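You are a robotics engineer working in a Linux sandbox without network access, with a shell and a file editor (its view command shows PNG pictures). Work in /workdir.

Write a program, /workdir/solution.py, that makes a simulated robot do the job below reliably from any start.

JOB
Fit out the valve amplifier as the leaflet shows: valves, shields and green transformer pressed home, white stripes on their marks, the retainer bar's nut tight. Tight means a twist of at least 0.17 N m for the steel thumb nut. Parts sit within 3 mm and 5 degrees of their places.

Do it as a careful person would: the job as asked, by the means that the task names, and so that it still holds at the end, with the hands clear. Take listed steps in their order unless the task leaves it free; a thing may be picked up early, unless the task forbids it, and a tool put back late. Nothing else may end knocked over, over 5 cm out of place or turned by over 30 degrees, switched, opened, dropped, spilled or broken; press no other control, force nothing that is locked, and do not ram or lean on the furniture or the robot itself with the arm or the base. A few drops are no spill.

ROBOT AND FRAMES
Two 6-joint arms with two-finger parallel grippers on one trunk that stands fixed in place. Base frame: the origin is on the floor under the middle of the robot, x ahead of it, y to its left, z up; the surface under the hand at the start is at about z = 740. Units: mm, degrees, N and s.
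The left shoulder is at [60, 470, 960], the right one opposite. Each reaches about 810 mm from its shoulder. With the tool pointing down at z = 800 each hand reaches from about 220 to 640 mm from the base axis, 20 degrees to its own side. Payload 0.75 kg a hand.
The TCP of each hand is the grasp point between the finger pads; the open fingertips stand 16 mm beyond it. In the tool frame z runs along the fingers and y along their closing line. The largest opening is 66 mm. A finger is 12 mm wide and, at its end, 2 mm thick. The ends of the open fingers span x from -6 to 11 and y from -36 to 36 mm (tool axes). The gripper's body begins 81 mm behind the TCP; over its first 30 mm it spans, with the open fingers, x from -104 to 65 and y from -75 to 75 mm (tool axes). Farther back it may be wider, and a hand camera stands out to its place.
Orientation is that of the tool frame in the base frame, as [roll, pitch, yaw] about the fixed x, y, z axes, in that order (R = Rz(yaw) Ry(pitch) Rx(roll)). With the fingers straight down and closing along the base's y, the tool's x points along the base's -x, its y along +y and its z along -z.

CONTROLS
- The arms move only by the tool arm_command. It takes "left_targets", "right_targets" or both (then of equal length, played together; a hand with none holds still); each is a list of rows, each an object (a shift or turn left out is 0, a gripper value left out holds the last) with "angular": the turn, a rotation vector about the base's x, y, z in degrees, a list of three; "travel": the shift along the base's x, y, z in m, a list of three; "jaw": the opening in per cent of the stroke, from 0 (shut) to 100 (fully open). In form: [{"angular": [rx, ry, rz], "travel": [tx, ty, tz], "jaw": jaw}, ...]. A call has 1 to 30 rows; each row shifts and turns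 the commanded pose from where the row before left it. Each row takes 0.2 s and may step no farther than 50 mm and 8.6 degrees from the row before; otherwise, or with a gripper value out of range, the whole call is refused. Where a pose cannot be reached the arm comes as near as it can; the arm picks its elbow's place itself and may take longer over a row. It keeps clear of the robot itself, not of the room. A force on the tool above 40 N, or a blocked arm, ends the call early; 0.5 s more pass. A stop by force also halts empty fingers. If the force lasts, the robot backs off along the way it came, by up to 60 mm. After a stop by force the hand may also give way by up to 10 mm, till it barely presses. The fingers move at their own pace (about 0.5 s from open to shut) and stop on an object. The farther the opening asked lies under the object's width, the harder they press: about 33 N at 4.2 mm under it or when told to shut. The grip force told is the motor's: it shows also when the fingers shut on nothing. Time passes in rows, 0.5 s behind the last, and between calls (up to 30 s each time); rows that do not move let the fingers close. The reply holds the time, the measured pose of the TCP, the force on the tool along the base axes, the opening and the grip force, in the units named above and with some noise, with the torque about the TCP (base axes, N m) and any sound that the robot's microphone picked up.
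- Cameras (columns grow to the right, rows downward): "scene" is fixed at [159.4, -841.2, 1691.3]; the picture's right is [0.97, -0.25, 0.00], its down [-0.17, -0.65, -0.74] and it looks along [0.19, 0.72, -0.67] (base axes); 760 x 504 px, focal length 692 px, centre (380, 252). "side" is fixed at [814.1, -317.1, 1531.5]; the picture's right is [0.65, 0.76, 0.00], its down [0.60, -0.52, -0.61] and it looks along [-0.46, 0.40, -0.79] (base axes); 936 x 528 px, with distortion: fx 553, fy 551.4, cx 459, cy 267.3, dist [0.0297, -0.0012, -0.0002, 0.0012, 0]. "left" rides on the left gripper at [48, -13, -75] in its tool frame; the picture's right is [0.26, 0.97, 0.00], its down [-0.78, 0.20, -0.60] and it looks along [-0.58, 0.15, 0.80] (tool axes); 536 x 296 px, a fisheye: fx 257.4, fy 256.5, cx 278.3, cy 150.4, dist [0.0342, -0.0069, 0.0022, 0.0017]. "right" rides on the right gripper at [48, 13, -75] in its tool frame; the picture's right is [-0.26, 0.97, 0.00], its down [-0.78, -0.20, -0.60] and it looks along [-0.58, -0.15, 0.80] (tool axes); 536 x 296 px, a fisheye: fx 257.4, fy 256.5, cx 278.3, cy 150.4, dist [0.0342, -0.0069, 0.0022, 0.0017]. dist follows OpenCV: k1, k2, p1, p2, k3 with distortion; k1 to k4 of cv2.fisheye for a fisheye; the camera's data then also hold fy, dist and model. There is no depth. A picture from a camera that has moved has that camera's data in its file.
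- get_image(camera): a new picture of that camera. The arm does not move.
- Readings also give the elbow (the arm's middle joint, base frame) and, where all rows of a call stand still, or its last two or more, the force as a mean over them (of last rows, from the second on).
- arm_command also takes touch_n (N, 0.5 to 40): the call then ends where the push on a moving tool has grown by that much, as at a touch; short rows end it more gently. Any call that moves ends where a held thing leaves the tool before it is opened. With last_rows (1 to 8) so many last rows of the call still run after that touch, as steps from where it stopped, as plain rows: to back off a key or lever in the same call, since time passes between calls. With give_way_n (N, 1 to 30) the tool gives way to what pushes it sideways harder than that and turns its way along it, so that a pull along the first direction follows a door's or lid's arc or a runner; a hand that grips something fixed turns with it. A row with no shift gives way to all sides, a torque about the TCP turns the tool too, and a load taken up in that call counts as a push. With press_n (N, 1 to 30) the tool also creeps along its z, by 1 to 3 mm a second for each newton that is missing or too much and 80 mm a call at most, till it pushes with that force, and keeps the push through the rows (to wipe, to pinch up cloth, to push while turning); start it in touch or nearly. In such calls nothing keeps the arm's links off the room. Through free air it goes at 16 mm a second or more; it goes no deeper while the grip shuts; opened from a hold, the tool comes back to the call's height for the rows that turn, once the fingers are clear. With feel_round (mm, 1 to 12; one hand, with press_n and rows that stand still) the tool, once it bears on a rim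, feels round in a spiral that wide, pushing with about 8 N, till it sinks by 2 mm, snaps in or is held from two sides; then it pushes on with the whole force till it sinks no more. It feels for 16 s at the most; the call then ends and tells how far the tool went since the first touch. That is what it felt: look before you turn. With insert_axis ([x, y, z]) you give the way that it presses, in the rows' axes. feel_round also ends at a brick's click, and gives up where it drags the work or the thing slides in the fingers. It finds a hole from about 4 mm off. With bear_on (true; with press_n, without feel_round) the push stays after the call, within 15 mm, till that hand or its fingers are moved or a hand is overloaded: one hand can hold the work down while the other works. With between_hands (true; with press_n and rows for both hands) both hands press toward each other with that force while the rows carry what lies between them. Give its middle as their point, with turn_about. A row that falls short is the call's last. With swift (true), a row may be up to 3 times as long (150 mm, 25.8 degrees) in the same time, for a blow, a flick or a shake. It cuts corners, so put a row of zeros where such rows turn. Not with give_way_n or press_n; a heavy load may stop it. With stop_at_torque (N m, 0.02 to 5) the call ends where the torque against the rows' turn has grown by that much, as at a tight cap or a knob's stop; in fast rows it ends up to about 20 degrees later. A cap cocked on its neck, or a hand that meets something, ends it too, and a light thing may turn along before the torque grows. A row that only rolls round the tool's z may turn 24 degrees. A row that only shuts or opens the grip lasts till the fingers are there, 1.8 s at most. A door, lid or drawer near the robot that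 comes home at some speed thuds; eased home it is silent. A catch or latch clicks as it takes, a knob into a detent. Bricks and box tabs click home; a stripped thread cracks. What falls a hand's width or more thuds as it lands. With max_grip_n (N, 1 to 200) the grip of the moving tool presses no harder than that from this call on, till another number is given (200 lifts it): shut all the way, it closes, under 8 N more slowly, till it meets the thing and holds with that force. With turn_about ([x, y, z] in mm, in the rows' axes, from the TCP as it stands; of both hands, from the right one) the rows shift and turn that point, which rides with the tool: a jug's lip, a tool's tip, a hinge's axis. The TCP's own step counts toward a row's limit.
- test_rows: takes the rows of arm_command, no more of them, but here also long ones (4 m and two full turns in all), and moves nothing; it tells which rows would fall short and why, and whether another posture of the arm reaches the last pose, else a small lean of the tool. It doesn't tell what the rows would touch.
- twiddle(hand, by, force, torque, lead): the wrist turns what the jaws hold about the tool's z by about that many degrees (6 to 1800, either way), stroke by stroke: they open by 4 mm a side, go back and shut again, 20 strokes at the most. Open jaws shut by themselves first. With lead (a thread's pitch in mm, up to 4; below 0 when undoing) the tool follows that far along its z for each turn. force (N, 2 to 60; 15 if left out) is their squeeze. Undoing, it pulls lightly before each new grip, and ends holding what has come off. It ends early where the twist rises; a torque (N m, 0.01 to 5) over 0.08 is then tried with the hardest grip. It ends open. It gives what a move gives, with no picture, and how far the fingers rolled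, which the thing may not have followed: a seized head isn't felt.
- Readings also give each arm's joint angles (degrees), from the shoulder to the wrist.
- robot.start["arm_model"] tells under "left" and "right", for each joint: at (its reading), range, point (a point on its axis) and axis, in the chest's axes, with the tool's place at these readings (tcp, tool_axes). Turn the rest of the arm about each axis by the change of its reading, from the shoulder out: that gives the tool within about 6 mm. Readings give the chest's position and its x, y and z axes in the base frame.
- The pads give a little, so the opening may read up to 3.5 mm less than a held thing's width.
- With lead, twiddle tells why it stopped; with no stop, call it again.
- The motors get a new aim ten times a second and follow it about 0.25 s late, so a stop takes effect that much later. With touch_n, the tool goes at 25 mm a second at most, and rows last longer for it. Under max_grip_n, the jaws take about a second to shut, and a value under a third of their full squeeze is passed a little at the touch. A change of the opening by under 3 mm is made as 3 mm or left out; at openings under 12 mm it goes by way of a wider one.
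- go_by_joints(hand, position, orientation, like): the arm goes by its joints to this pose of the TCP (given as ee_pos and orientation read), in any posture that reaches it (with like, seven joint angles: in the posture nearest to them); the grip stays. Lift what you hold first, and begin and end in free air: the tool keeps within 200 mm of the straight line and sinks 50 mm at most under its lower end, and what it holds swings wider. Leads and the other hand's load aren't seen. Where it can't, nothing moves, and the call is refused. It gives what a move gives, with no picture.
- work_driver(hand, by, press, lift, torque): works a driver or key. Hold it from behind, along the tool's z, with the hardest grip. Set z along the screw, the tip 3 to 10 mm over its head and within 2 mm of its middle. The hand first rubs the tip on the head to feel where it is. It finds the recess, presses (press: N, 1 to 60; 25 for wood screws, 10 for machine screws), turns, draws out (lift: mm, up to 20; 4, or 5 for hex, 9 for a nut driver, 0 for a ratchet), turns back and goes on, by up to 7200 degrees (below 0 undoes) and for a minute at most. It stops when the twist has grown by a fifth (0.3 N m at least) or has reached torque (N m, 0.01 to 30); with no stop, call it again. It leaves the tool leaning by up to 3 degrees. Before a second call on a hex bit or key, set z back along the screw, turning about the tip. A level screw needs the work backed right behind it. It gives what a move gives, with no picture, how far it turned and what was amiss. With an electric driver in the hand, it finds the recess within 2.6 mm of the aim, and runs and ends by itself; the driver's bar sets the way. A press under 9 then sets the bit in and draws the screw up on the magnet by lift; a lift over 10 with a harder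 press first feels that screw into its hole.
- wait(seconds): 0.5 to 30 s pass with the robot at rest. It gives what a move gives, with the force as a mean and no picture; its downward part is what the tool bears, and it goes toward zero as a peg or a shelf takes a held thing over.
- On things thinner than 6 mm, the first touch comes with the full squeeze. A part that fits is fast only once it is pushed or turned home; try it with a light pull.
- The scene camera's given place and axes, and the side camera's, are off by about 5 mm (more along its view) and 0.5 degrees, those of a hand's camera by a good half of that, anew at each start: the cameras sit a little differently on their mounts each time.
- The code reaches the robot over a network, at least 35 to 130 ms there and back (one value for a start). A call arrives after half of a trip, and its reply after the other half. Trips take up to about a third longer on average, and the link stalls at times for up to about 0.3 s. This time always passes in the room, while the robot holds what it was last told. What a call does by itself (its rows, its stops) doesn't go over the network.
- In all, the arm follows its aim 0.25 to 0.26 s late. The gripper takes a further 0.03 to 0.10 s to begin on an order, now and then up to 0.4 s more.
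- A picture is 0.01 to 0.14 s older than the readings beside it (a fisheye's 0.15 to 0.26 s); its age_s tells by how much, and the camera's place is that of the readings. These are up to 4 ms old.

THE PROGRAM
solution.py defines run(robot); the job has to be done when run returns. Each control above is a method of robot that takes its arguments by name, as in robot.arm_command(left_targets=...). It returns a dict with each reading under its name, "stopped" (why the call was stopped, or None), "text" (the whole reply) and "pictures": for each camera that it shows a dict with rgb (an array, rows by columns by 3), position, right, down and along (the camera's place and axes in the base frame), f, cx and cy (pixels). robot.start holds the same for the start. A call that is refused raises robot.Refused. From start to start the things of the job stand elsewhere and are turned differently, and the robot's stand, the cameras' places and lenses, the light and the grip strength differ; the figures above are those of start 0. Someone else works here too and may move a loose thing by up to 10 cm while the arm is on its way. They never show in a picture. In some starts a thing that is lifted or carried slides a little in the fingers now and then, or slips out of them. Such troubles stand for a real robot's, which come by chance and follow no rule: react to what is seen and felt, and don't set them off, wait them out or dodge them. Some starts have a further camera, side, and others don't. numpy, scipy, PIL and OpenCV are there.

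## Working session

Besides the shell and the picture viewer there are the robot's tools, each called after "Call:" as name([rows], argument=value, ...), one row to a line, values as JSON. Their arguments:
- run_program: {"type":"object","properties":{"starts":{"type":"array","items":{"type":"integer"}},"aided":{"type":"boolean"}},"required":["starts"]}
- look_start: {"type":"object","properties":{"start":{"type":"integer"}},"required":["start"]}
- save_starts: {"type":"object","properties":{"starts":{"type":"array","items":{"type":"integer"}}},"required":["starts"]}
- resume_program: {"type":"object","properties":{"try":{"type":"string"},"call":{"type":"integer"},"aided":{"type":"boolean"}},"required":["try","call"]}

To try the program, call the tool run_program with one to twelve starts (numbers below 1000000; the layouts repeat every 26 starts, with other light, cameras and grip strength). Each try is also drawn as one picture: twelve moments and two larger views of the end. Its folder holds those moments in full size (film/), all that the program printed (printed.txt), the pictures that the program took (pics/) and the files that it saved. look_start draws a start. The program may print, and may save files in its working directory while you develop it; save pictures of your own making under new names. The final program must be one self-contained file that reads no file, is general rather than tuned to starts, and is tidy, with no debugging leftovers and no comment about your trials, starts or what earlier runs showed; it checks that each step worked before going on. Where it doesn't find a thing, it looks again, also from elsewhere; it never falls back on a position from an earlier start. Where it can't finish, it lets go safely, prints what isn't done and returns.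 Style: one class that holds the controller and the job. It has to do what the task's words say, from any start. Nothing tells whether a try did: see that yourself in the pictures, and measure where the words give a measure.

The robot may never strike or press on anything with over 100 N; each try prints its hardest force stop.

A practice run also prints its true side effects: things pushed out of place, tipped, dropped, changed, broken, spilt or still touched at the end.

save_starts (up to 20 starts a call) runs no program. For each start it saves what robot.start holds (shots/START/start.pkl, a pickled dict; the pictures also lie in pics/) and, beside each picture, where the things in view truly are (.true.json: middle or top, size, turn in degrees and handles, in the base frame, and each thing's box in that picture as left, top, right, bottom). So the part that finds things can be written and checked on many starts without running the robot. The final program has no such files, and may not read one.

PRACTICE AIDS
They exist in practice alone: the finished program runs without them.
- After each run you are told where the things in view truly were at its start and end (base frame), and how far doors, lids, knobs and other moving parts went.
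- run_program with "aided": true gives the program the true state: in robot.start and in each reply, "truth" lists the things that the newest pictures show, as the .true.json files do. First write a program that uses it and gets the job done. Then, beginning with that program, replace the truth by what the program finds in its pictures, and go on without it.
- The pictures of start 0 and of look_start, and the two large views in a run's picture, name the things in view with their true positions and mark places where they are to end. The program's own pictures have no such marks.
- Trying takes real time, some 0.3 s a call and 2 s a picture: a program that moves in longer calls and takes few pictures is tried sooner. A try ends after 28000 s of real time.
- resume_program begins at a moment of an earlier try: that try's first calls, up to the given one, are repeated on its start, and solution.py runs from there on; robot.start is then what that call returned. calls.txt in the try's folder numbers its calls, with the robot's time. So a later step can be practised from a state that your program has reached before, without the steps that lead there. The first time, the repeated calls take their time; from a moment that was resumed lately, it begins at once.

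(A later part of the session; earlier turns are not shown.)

```bash
cd /workdir; cat src/75_fit.py src/80_job.py
```

```text
    # ---------------------------------------------------------------- putting parts on the amplifier

    def sight_again(self, views):
        """Corrects the amplifier's pose as this hand sees it; once the bar is on, that tells best where the post is."""
        arm, views = views[0].arm, [self.past_load(view) for view in views]
        sighting = self.sight_amp(views, arm.amp, (3.0, 0.7), (7, 3, 2, 1.5))
        if self.filled("bar", POST):
            foot, frame = self.home_pose("bar", POST, sighting.amp if len(views) == 1 else arm.amp)
            fit = self.fit(views, "bar", foot, frame, (5.0, 5.0, 3.0, 1.0, 1.0, 8.0) if len(views) == 1 else (2.0, 2.0, 1.0, 1.0, 1.0, 8.0), (7, 3, 2))
            if fit.share > 0.45:
                arm.amp = (fit.foot - sighting.amp[1] @ np.append(POST, POST_SHOULDER - DECK), sighting.amp[1])
                return
        if sighting.share > 0.45:
            arm.amp = sighting.amp
        elif len(views) == 1:
            self.lost.append(self.amp[0])
            raise Trouble("the amplifier is not where it was")

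    def line_up(self, arm, spot, level):
        """Brings the held part's foot over a spot of the amplifier by sight."""
        part, arm.amp = arm.holds, self.amp
        frame, merit = self.best_turn(arm, *self.home_pose(part.kind, spot), False)
        if merit < min(part.merit, 0.0) - 3.0:
            raise Trouble(f"the {NAMES[part.kind]} is held wrongly for its place")
        frame = arm.amp[1].T @ frame

        def over(height):
            return self.hand_for(part, self.on_amp(*spot, level + height, arm.amp), arm.amp[1] @ frame)

        points = self.on_amp(*spot, level) + rings({"bar": (45.0, -35.0), "nut": (30.0, -13.0)}.get(part.kind, (20.0, 0.0)))[::4]
        self.travel(arm, self.vantage(arm, *over(14.0), points, self.solids(part)), rest=2)
        views = [self.inspect(arm)]
        self.sight_again(views)
        self.travel(arm, self.joints_for(arm, *over(14.0)), rest=2)
        self.sight_again(views + [self.inspect(arm)])
        self.move(arm, *over(6.0), 6.0, rest=2)
        self.settle(arm, part.inside[0], self.on_amp(*spot, level + 6.0, arm.amp), 4.0, 2.0)

    def turn_of(self, arm, part, frame):
        """How far the part in this hand is turned about the upright of these axes."""
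        return bearing(frame.T @ self.held_pose(arm, part.inside)[1][:, 0])

    def free_turns(self, arm, part, foot, frame):
        """How far the hand can go round a seated part, either way from where it is."""
        turns = np.arange(-240.0, 241.0, 4.0)
        places, axes = self.hand_for(part, foot, frame @ spin(2, self.turn_of(arm, part, frame) + turns))
        merit = self.rate(arm, part.kind, foot, frame, places, axes, self.solids(part))
        free = merit > min(merit[50:71].max() - 2.5, 2.0, merit[60] - 0.3)
        return -4.0 * np.argmin(np.append(free[59::-1], False)), 4.0 * np.argmin(np.append(free[61:], False))

    def swivel(self, arm, foot, frame, angle, **options):
        """Carries the hand round the axis of the seated part that it holds, bearing on it lightly."""
        part, strain = arm.holds, self.strain(arm, foot, 2.0)
        start, joints, path = self.turn_of(arm, part, frame), arm.joints, []
        count = int(abs(angle) / 6.0) + 1
        for share in np.arange(1, count + 1) / count:
            joints = self.joints_for(arm, *self.hand_for(part, foot, frame @ spin(2, start + share * angle)), joints)
            path.append(joints + strain)
        self.follow(arm, path, rest=2, **options)

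    def regrip(self, arm, foot, frame, angle):
        """Lets a seated part go and takes it again this much farther round."""
        part = arm.holds
        self.put_at(part, foot, frame @ spin(2, self.turn_of(arm, part, frame)))
        self.release(arm)
        part.inside = (part.planned[0], part.planned[1] @ spin(2, bearing(part.planned[1].T @ part.inside[1][:, 0]) - angle))
        self.set_jaw(arm, self.opening_for(arm, part, *self.hand_for(part, foot, part.frame)), 1)
        self.reach_for(arm, part)
        self.clasp(arm, part)

    def turn_by(self, arm, foot, frame, angle):
        """Turns a seated part, with new grips where the hand runs out of room."""
        part = arm.holds
        for _ in range(16):
            low, high = self.free_turns(arm, part, foot, frame)
            step = np.clip(angle, low - 2.0, high + 2.0)
            if abs(step) < min(abs(angle), 12.0):
                self.regrip(arm, foot, frame, np.clip(-angle - 12.0 * np.sign(angle), low, high))
                continue
            before = self.turn_of(arm, part, frame)
            self.swivel(arm, foot, frame, step)
            angle -= step + wrap(self.turn_of(arm, part, frame) - before - step)
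            if abs(angle) < 0.7:
                return
        raise Trouble(f"there is no room to turn the {NAMES[part.kind]}")

    def stripe_to_mark(self, arm, foot, frame):
        """Turns a seated part till its stripe is at the mark, and reads it anew where the camera has it in view."""
        part = arm.holds
        for _ in range(4):
            self.read_stripe(part, [self.inspect(arm, False)])
            turn = self.turn_of(arm, part, frame)
            if abs(turn) < 1.2:
                break
            self.turn_by(arm, foot, frame, -turn)
            if part.doubt > FAIR:
                break
        if part.doubt > FAIR:
            raise Trouble(f"the stripe of the {NAMES[part.kind]} has to be looked at again")

    def stripe_miss(self, part):
        """Looks at a fitted part from the side of its mark; gives how far the stripe is off it."""
        part.doubt, part.looked = 20.0, np.zeros(360)
        arm = self.view_stripe(part)
        miss = bearing(self.home_pose(part.kind, part.seat, arm.amp)[1].T @ part.frame[:, 0]) * (part.doubt < FAIR)
        self.put_at(part, *self.home_pose(part.kind, part.seat))
        part.doubt = 1.0
        return miss

    def true_up(self, part):
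        """Checks the stripe of a fitted part; while it is off its mark, the part is twisted loose and pressed home anew."""
        for _ in range(3):
            miss = self.stripe_miss(part)
            if abs(miss) < 2.7:
                return
            move = self.grip_in_place(part)
            self.take(move)
            arm, foot = move.arm, self.spot(move.arm, part.inside[0])
            self.turn_by(arm, foot, self.home_pose(part.kind, part.seat, arm.amp)[1], -miss)
            part.others = None
            self.touch_down(arm, part.inside[0], foot - 2.0 * UP, False)
            self.press_home(arm, foot)

    def plug_in(self, arm, spot):
        """Seats the held valve or transformer in its socket, turns it to its mark and presses it home."""
        part = arm.holds
        if not part.seat:
            self.line_up(arm, spot, RIM)
            sunk = self.land(arm, part.inside[0], self.on_amp(*spot, RIM, arm.amp), RIM - SHAPES[part.kind].home)
            if sunk < (1.5 if part.kind == "small" else 5.0):
                raise Trouble(f"the {NAMES[part.kind]} did not go into its socket")
            part.seat = spot
        foot = self.spot(arm, part.inside[0])
        if part.kind in STRIPES and part.others is None:
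            self.stripe_to_mark(arm, foot, self.home_pose(part.kind, spot, arm.amp)[1])
        self.touch_down(arm, part.inside[0], foot - 2.0 * UP, part.kind not in STRIPES)
        self.press_home(arm, foot)
        if part.kind in STRIPES:
            self.true_up(part)

    def press_home(self, arm, foot):
        """Presses the seated part till it snaps in; one that was in before and only doubted need not snap."""
        part = arm.holds
        self.press(arm, foot)
        if not part.home:
            if part.others is None:
                part.doubt = max(part.doubt, 2.0 * FAIR)
                raise Trouble(f"the {NAMES[part.kind]} did not snap in")
            self.suspect(part.others)
        self.leave_home(arm, part.seat)

    def leave_home(self, arm, spot):
        part = arm.holds
        part.seat, part.home, part.others = spot, spot, None
        self.put_at(part, *self.home_pose(part.kind, spot))
        self.release(arm)

    def cover(self, arm, spot):
        """Lowers the held shield over a small valve, which a touch from the side would loosen, and presses it onto the socket."""
        part, top = arm.holds, SHAPES["small"].home + SHAPES["small"].height
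        if not part.seat:
            self.line_up(arm, spot, top - 2.5)
            point, axes, rim = part.inside[0], self.tool_pose(arm)[1], self.on_amp(*spot, RIM, arm.amp)
            self.aim_over(arm, point, self.on_amp(*spot, top - 10.0, arm.amp))
            if self.touch_down(arm, point, self.on_amp(*spot, top - 7.5, arm.amp), False) > 1.5 or not self.lower(arm, point, rim + 2.0 * UP, axes):
                raise Trouble("the shield does not slide down over its valve")
            if not self.hop(arm, point, rim):
                raise Trouble("the shield does not go over its socket")
            part.seat = spot
            self.touch_down(arm, point, np.append(self.spot(arm, point)[:2], RIM - 10.0))
            if not self.filled("small", spot):
                raise Trouble("a small valve popped out under its shield")
        self.press_home(arm, self.spot(arm, part.inside[0]))

    def onto_post(self, arm, depth):
        """Lines the hole of the held part up with the post and lets it sink this far."""
        part = arm.holds
        self.line_up(arm, POST, POST_TOP)
        if self.land(arm, part.inside[0], self.on_amp(*POST, POST_TOP, arm.amp), depth) < 3.5:
            raise Trouble(f"the {NAMES[part.kind]} did not go onto the post")

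    def lay_bar(self, arm, spot):
        """Lowers the bar over the post till it lies on the post's shoulder and the large valves."""
        self.onto_post(arm, 12.0)
        home, point = self.home_pose("bar", spot, arm.amp)[0], arm.holds.inside[0]
        if self.touch_down(arm, point, home - 2.0 * UP) > 4.5 and not self.seek(arm, point, home, 2.0):
            raise Trouble("the retainer bar does not come down on the valves")
        self.leave_home(arm, spot)

    def stroke(self, arm, foot, frame, angle):
        """Turns the nut by a stroke; tells whether the twist stopped it."""
        try:
            self.swivel(arm, foot, frame, angle, stop_at_torque=TIGHT)
        except Trouble:
            if "torque" not in (self.reply["stopped"] or ""):
                raise
            return True
        return False

    def screw_on(self, arm, spot):
        """Sets the nut on the post and turns it down, stroke by stroke, till the twist stops it twice running."""
        part = arm.holds
        if not part.seat:
            self.onto_post(arm, 9.0)
            part.seat = spot
        foot, frame, stops = self.spot(arm, part.inside[0]), arm.amp[1], 0
        while part.turned < 2.0 * 360.0 * NUT_RUN / PITCH:
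            low, high = self.free_turns(arm, part, foot, frame)
            if high - low < 12.0:
                raise Trouble("there is no room to turn the thumb nut")
            if low > -20.0:
                self.regrip(arm, foot, frame, min(high, 150.0 + low))
                low -= min(high, 150.0 + low)
                foot = foot + 0.6 * (self.spot(arm, part.inside[0]) - foot) * (1, 1, 0)
            before = self.turn_of(arm, part, frame)
            stops = stops + 1 if self.stroke(arm, foot, frame, low) else 0
            turn = abs(wrap(self.turn_of(arm, part, frame) - before))
            if stops > 1 and turn < 15.0 and part.turned > 180.0 * NUT_RUN / PITCH:
                self.leave_home(arm, spot)
                return
            part.turned += max(turn, 10.0)
            foot = foot + 0.6 * (self.spot(arm, part.inside[0]) - foot) * (1, 1, 0) - UP * PITCH * turn / 360.0 * (part.turned < 360.0 * NUT_RUN / PITCH)
        raise Trouble("the thumb nut does not get tight")

    # ---------------------------------------------------------------- the job

    def take_stock(self, views):
        """Finds the bench, the fixtures and the parts in the views of a survey."""
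        self.find_bench(views)
        self.find_fixtures(views)
        self.find_loose(views)
        self.back = max([self.back] + [part.foot[0] + SHAPES[part.kind].radius + 20.0 for part in self.parts])
        for bar in self.loose("bar"):
            self.fixtures.append(np.array([*bar.foot[:2], bearing(bar.frame[:, 0]), 20.0, 24.0, 0.0, TABLE + 20.0]))
        self.failures = dict.fromkeys(self.steps(), 0)

    def steps(self):
        """The places to fill, in the leaflet's order; where that is free, the awkward ones first."""
        valves = self.in_order([(kind, spot) for kind, spots in SOCKETS.items() for spot in spots])
        return valves + self.in_order([("shield", spot) for spot in SOCKETS["small"]], valves) + [("bar", POST), ("nut", POST)]

    def filled(self, kind, spot):
        return any(part.kind == kind and part.home == spot for part in self.parts)

    def advance(self, kind, spot):
        """Carries one part: to its place, or out of harm's way."""
        if self.lost or not any(part.kind == kind and part.seat in (None, spot) for part in self.parts):
            self.look_again()
        arm = next((arm for arm in self.arms.values() if arm.holds), None)
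        if arm is None:
            for part in self.parts:
                if part.kind == kind and kind in STRIPES and part.others is None and not part.home:
                    self.seek_stripe(part)
            move = self.next_move(kind, spot)
            if move.merit < -12.5:
                raise Trouble(f"neither hand can take the {NAMES[kind]} to its place")
            arm = move.arm
            move.part.tried.append((arm, move.axes))
            self.take(move)
            if move.aside or not move.part.seat:
                self.lift(arm)
            if move.aside:
                return self.set_down(arm, *move.aside)
        elif arm.holds.kind != kind or arm.holds.misses % 2 == 0:
            return self.put_away(arm)
        arm.holds.misses += 1
        return {"shield": self.cover, "bar": self.lay_bar, "nut": self.screw_on}.get(kind, self.plug_in)(arm, spot)

    def recover(self):
        """Gets the hands into free air after a step has gone wrong; a part that is fast, or only turned wrongly, stays in its seat."""
        for arm in self.arms.values():
            part, height = arm.holds, self.tool_pose(arm)[0][2]
            if part and part.seat and (part.home or part.turned or part.others is not None or part.kind in STRIPES and part.doubt > FAIR and part.misses % 3):
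                self.put_at(part, *self.held_pose(arm))
                self.release(arm)
            elif part and height < 950.0:
                self.lift(arm)
            elif height < 950.0:
                self.rise(arm, min(height + 80.0, 960.0))

    def work(self):
        """Fills place after place; a step that goes wrong is tried again, or later where the order is free."""
        troubled = False
        for _ in range(80):
            left = [step for step in self.failures if not self.filled(*step)]
            step = min(left, key=lambda step: (STAGES[step[0]], self.failures[step] // 3), default=None)
            if step is None or self.failures[step] >= 9:
                return
            try:
                if troubled:
                    self.recover()
                troubled = False
                self.advance(*step)
            except (Trouble, self.robot.Refused) as trouble:
                print(f"{NAMES[step[0]]}: {trouble}")
                self.failures[step], troubled = self.failures[step] + 1, True

    def withdraw(self):
        """Puts down what the hands still hold and takes them clear."""
        for attempt in range(3):
            try:
                self.recover()
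                for arm in self.arms.values():
                    if arm.holds and attempt < 2:
                        self.put_away(arm)
                    self.retire(arm)
                return
            except (Trouble, self.robot.Refused) as trouble:
                print(trouble)

    def run(self):
        try:
            self.take_stock(self.survey())
            self.work()
        except (Trouble, self.robot.Refused) as trouble:
            print(trouble)
        self.withdraw()
        left = {kind: count - sum(part.kind == kind and bool(part.home) for part in self.parts) for kind, count in COUNTS.items()}
        left = ", ".join(f"{count} {NAMES[kind]}" for kind, count in left.items() if count)
        print(f"Not fitted: {left}." if left else "The amplifier is fitted out.")
```

```bash
cd /workdir; cat src/40_survey.py src/50_plan.py
```

```text
    # ---------------------------------------------------------------- the survey

    def park(self, arm):
        self.follow(arm, self.swing(arm, self.joints_for(arm, np.array([370.0, -430.0 * arm.sign, 1080.0]), attitude(0.0, 10.0))))

    def viewpoint(self, arm, target, heading, lean, distance, off=20.0):
        """Joint angles from which the camera has the target above the fingers, leaning no more than needed."""
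        outward = bearing(target - arm.shoulder)
        for share in np.linspace(0.0, 1.0, 21):
            axes = attitude(heading + share * wrap(outward - heading), lean + share * (45.0 - lean))
            place = target - axes @ (distance * spin(1, -off)[:, 2] + (48.0, 0.0, -75.0))
            place[2] = max(place[2], 950.0)
            if self.inverse(arm, place, axes)[1] < 565.0:
                return self.joints_for(arm, place, axes)
        return None

    def visit(self, arm, target, *how):
        joints = self.viewpoint(arm, np.array(target, float), *how)
        if joints is None:
            return []
        self.follow(arm, self.swing(arm, joints), rest=2)
        return [self.look(arm)]

    def sweep(self, arm, turn=0.0):
        """Views of this arm's half of the bench."""
        views = []
        for row, (y, heading) in enumerate(((215.0, 15.0), (90.0, 40.0), (-35.0, 20.0))):
            for x in (290.0, 400.0, 510.0, 630.0)[::-1 if row % 2 else 1]:
                views += self.visit(arm, (x, -y * arm.sign, TABLE), (heading + turn) * arm.sign, -12.0, 310.0)
        return views

    def circle_round(self, arm, target, aside=0.0):
        """Views of one place from four sides."""
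        outward, views = bearing(target - arm.shoulder), []
        for turn, lean, distance in ((55, -10, 270), (15, 35, 240), (-35, 25, 250), (-60, -10, 270)):
            views += self.visit(arm, target, outward - (turn + aside) * arm.sign, lean, distance, 24.0)
        return views

    def sure_sightings(self, views):
        """The sightings of the amplifier, one for each view, that leave no doubt."""
        sightings = []
        for view in views:
            self.place_view(view)
            guess = self.search_amp([view], bearing(self.amp[1][:, 0]) + np.arange(-8.0, 9.0, 4.0))
            sightings.append(self.sight_amp([view], guess, (10, 3), (6, 3, 2, 1.5)))
            view.layers.clear()
        return [sighting for sighting in sightings if sighting.share > 0.75 and sighting.count > 100]

    def look_over(self, arm):
        """Views of the bench and round the amplifier, till this arm has sighted it often enough."""
        views = self.sweep(arm)
        for view in views[::4]:
            self.sight_fingers(view)
        self.amp = self.amp if self.sightings else self.search_amp(views)
        sure = self.sure_sightings(views)
        for aside in (0.0, 18.0, -18.0):
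            self.amp = min((one.amp for one in sure), key=lambda amp: sum(np.linalg.norm(other.amp[0] - amp[0]) for other in sure), default=self.amp)
            more = self.circle_round(arm, np.append(self.amp[0][:2], DECK), aside)
            views, sure = views + more, sure + self.sure_sightings(more)
            if len(sure) >= 6:
                break
            self.amp = self.search_amp(more or views)
        for sighting in sure:
            if np.linalg.norm(sighting.amp[0] - np.median([other.amp[0] for other in sure], axis=0)) < 45.0:
                self.add_sighting(sighting)
        self.park(arm)
        return views

    def survey(self):
        """Looks the bench over with both hands, finds the amplifier and calibrates the arms on it."""
        self.park(self.arms["right"])
        views = [view for arm in self.arms.values() for view in self.look_over(arm)]
        if not self.sightings:
            raise Trouble("the amplifier was not found")
        self.calibrate()
        self.calibrate()
        for view in views:
            self.place_view(view)
        return views

    def follow_amp(self, views):
        """Finds the amplifier again, in case it has been moved, and with it the parts that sit in it."""
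        views = sorted(views, key=lambda view: np.linalg.norm(self.project(view, self.amp[0]) - (view.centre[0], 90.0)))[:10]
        best = max((self.sight_amp(views, guess, (10, 3), (7, 4, 2, 1.5)) for guess in (self.amp, self.search_amp(views))), key=lambda found: found.share)
        if best.share > 0.45 and np.linalg.norm(best.amp[0] - self.amp[0]) + np.linalg.norm(untwist(best.amp[1] @ self.amp[1].T)) > 4.0:
            old, self.amp = self.amp, (np.append(best.amp[0][:2], DECK), spin(2, bearing(best.amp[1][:, 0])))
            turn = self.amp[1] @ old[1].T
            for part in self.parts:
                if part.seat:
                    self.put_at(part, self.amp[0] + turn @ (part.foot - old[0]), turn @ part.frame)

    def find_loose(self, views):
        """Adds the missing parts that these views show, and reads their stripes; a part that stands high may hide the nut."""
        known = len(self.parts)
        self.find_parts(views, (self.front + 5.0, self.back - 10.0), (self.middle - 290.0, self.middle + 290.0))
        for part in self.parts[known:]:
            self.read_stripe(part, self.showing(views, part.foot + TELLTALES[part.kind][0] * part.frame[:, 2]))
        for part in sorted(self.loose(), key=lambda part: -part.foot[2]):
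            perched = part.kind != "bar" and not self.lies(part) and part.foot[2] > TABLE + 9.0 and self.distance(part.foot[None], self.fixtures)[0] > 0.0
            if perched and not any(other.kind == "nut" for other in self.parts):
                self.parts.append(self.new_part("nut", np.append(part.foot[:2], TABLE), np.eye(3), 0.0))

    def look_again(self):
        """Looks the bench over anew, each time from other sides, for what has moved or is missing."""
        views, self.rounds = [], self.rounds + 1
        for arm in self.arms.values():
            self.retire(arm)
        for arm in (arm for arm in self.arms.values() if not arm.holds):
            self.set_jaw(arm, STROKE)
            views += self.sweep(arm, (0.0, -25.0, 25.0)[self.rounds % 3])
            for place in self.lost:
                views += self.circle_round(arm, np.append(place[:2], TABLE + 20.0))
            self.park(arm)
        self.lost = []
        self.follow_amp(views)
        for part in self.loose():
            near = self.showing(views, part.foot + TELLTALES[part.kind][0] * part.frame[:, 2])
            if all(part is not arm.holds for arm in self.arms.values()) and len(near) > 2 and not self.confirm(part, near, 3):
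                self.parts = [other for other in self.parts if other is not part]
        self.find_loose(views)

    # ---------------------------------------------------------------- keeping clear

    @staticmethod
    def finger_cloud(gap):
        """Points on the outline of both fingers in the tool frame."""
        points = []
        for z in (16, 11, 5, -2, -10, -19, -28, -37, -46, -56, -66):
            x0, x1, y0, y1 = (np.interp(-z, -FINGER_SECTIONS[:, 0], column) for column in FINGER_SECTIONS.T[1:])
            points += [(x, gap / 2 + y, z) for x in np.linspace(x0, x1, int((x1 - x0) / 11) + 2) for y in (y0, y1)]
        return np.vstack([points, np.array(points) * (1, -1, 1)])

    @staticmethod
    def body_cloud():
        """Points on the faces of the hand's body in the tool frame."""
        points = []
        for box in HAND_BOXES:
            low, high = np.array(box[::2], float), np.array(box[1::2], float)
            grid = np.stack(np.meshgrid(*(np.linspace(a, b, int((b - a) / 21) + 2) for a, b in zip(low, high))), -1).reshape(-1, 3)
            points.append(grid[np.any((grid == low) | (grid == high), axis=1)])
        return np.vstack(points)

    def solids(self, *without):
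        """All that stands on the bench, as rows for `distance`."""
        rows = [part.solid for part in self.parts if not any(part is other for other in without)]
        return np.vstack([self.amp_solids(), *self.fixtures, *rows])

    def room(self, points, solids):
        """Free room round each point: to the solids, the bench, the beam before it and the leaflets behind it."""
        behind = (self.back + 0.4 * (points[..., 2] - TABLE) - points[..., 0]) / 1.08
        beam = np.maximum(points[..., 0] - BEAM_FRONT, points[..., 2] - BEAM_TOP)
        room = np.minimum(np.minimum(points[..., 2] - TABLE + 6.0, np.minimum(behind, beam)), np.minimum(self.beside(points), 40.0))
        low = points[..., 2] < solids[:, 6].max() + 40.0
        if low.any():
            spots = points[low]
            gaps = np.maximum(np.maximum(spots[:, :2].min(0) - solids[:, :2], solids[:, :2] - spots[:, :2].max(0)), 0.0)
            near = np.linalg.norm(gaps, axis=1) - np.hypot(solids[:, 3], solids[:, 4]) - solids[:, 5] < 40.0
            room[low] = np.minimum(room[low], self.distance(spots, solids[near]))
        return room

    def clearance(self, arm, places, axes, gap, solids, load=None):
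        """Least free room of the fingers, a load, the hand and the forearm at each of these poses."""
        fingers = self.finger_cloud(gap)
        cloud = np.vstack([fingers, np.zeros((0, 3)) if load is None else load, self.body])
        margins = np.where(np.arange(len(cloud)) < len(cloud) - len(self.body), 0.0, 6.0)
        room = self.room((places[..., None, :] + cloud @ np.swapaxes(axes, -1, -2)).astype(np.float32), solids) - margins
        wrist = places - axes[..., 2] * HAND
        forearm = wrist[..., None, :] + unit(arm.shoulder + 330.0 * UP - wrist)[..., None, :] * np.array([[20.0], [50.0], [85.0]])
        return np.minimum(room.min(-1), self.room(forearm - 32.0 * UP, solids).min(-1) - 15.0)

    def path_clearance(self, arm, path):
        """Clearance along a path of joint angles, with what the hand holds."""
        path = np.array([arm.joints, *path])
        fine = [a + (b - a) * share for a, b in zip(path, path[1:]) for share in (0.34, 0.67, 1.0)]
        places, axes = (np.array(column) for column in zip(*(self.tool_pose(arm, joints) for joints in [path[0], *fine])))
        return self.clearance(arm, places, axes, arm.gap, self.solids(arm.holds), arm.holds and arm.holds.cloud)

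    def raised(self, arm, joints, height, stretch=580.0):
        """The same attitude with the tool no lower than this, drawn toward the shoulder as far as the reach asks."""
        place, axes = self.tool_pose(arm, joints)
        place = place + UP * max(height - place[2], 0.0)
        stretch = max(stretch, self.inverse(arm, *self.tool_pose(arm, joints))[1] + 0.5)
        while self.inverse(arm, place, axes)[1] > stretch:
            place = place + 2.0 * unit((arm.shoulder - place) * (1, 1, 0))
        return place, axes

    def travel(self, arm, goal, rest=0):
        """Goes to these joint angles by the lowest way that keeps clear."""
        for other in self.arms.values():
            if other is not arm and -other.sign * self.tool_pose(other)[0][1] < 400.0:
                self.retire(other)
        best = (-np.inf, None)
        for height in (0.0, 860.0, 900.0, 935.0, 970.0, 1010.0, 1050.0):
            rise = self.straight(arm, *self.raised(arm, arm.joints, height), 30.0)
            fall = self.straight(arm, *self.raised(arm, goal, height), 30.0, goal)[::-1] + [goal]
            path = rise + self.swing(arm, fall[0], rise[-1]) + fall[1:]
            path = [joints for before, joints in zip([arm.joints] + path, path) if np.abs(joints - before).max() > 1e-3] or [goal]
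            room = self.path_clearance(arm, path)
            steps = np.arange(len(room))
            wanted = np.minimum(np.minimum(room[0] - 1.0 + 0.6 * steps, room[-1] - 1.0 + 0.6 * steps[::-1]), 16.0)
            best = max(best, (np.min(room - wanted), path), key=lambda entry: entry[0])
            if best[0] >= 0.0:
                break
        if best[0] < -10.0:
            raise Trouble(f"the {arm.side} arm finds no free way")
        self.follow(arm, best[1], rest=rest)

    def retire(self, arm):
        self.move(arm, *self.raised(arm, arm.joints, 1000.0), 35.0)
        self.park(arm)
```

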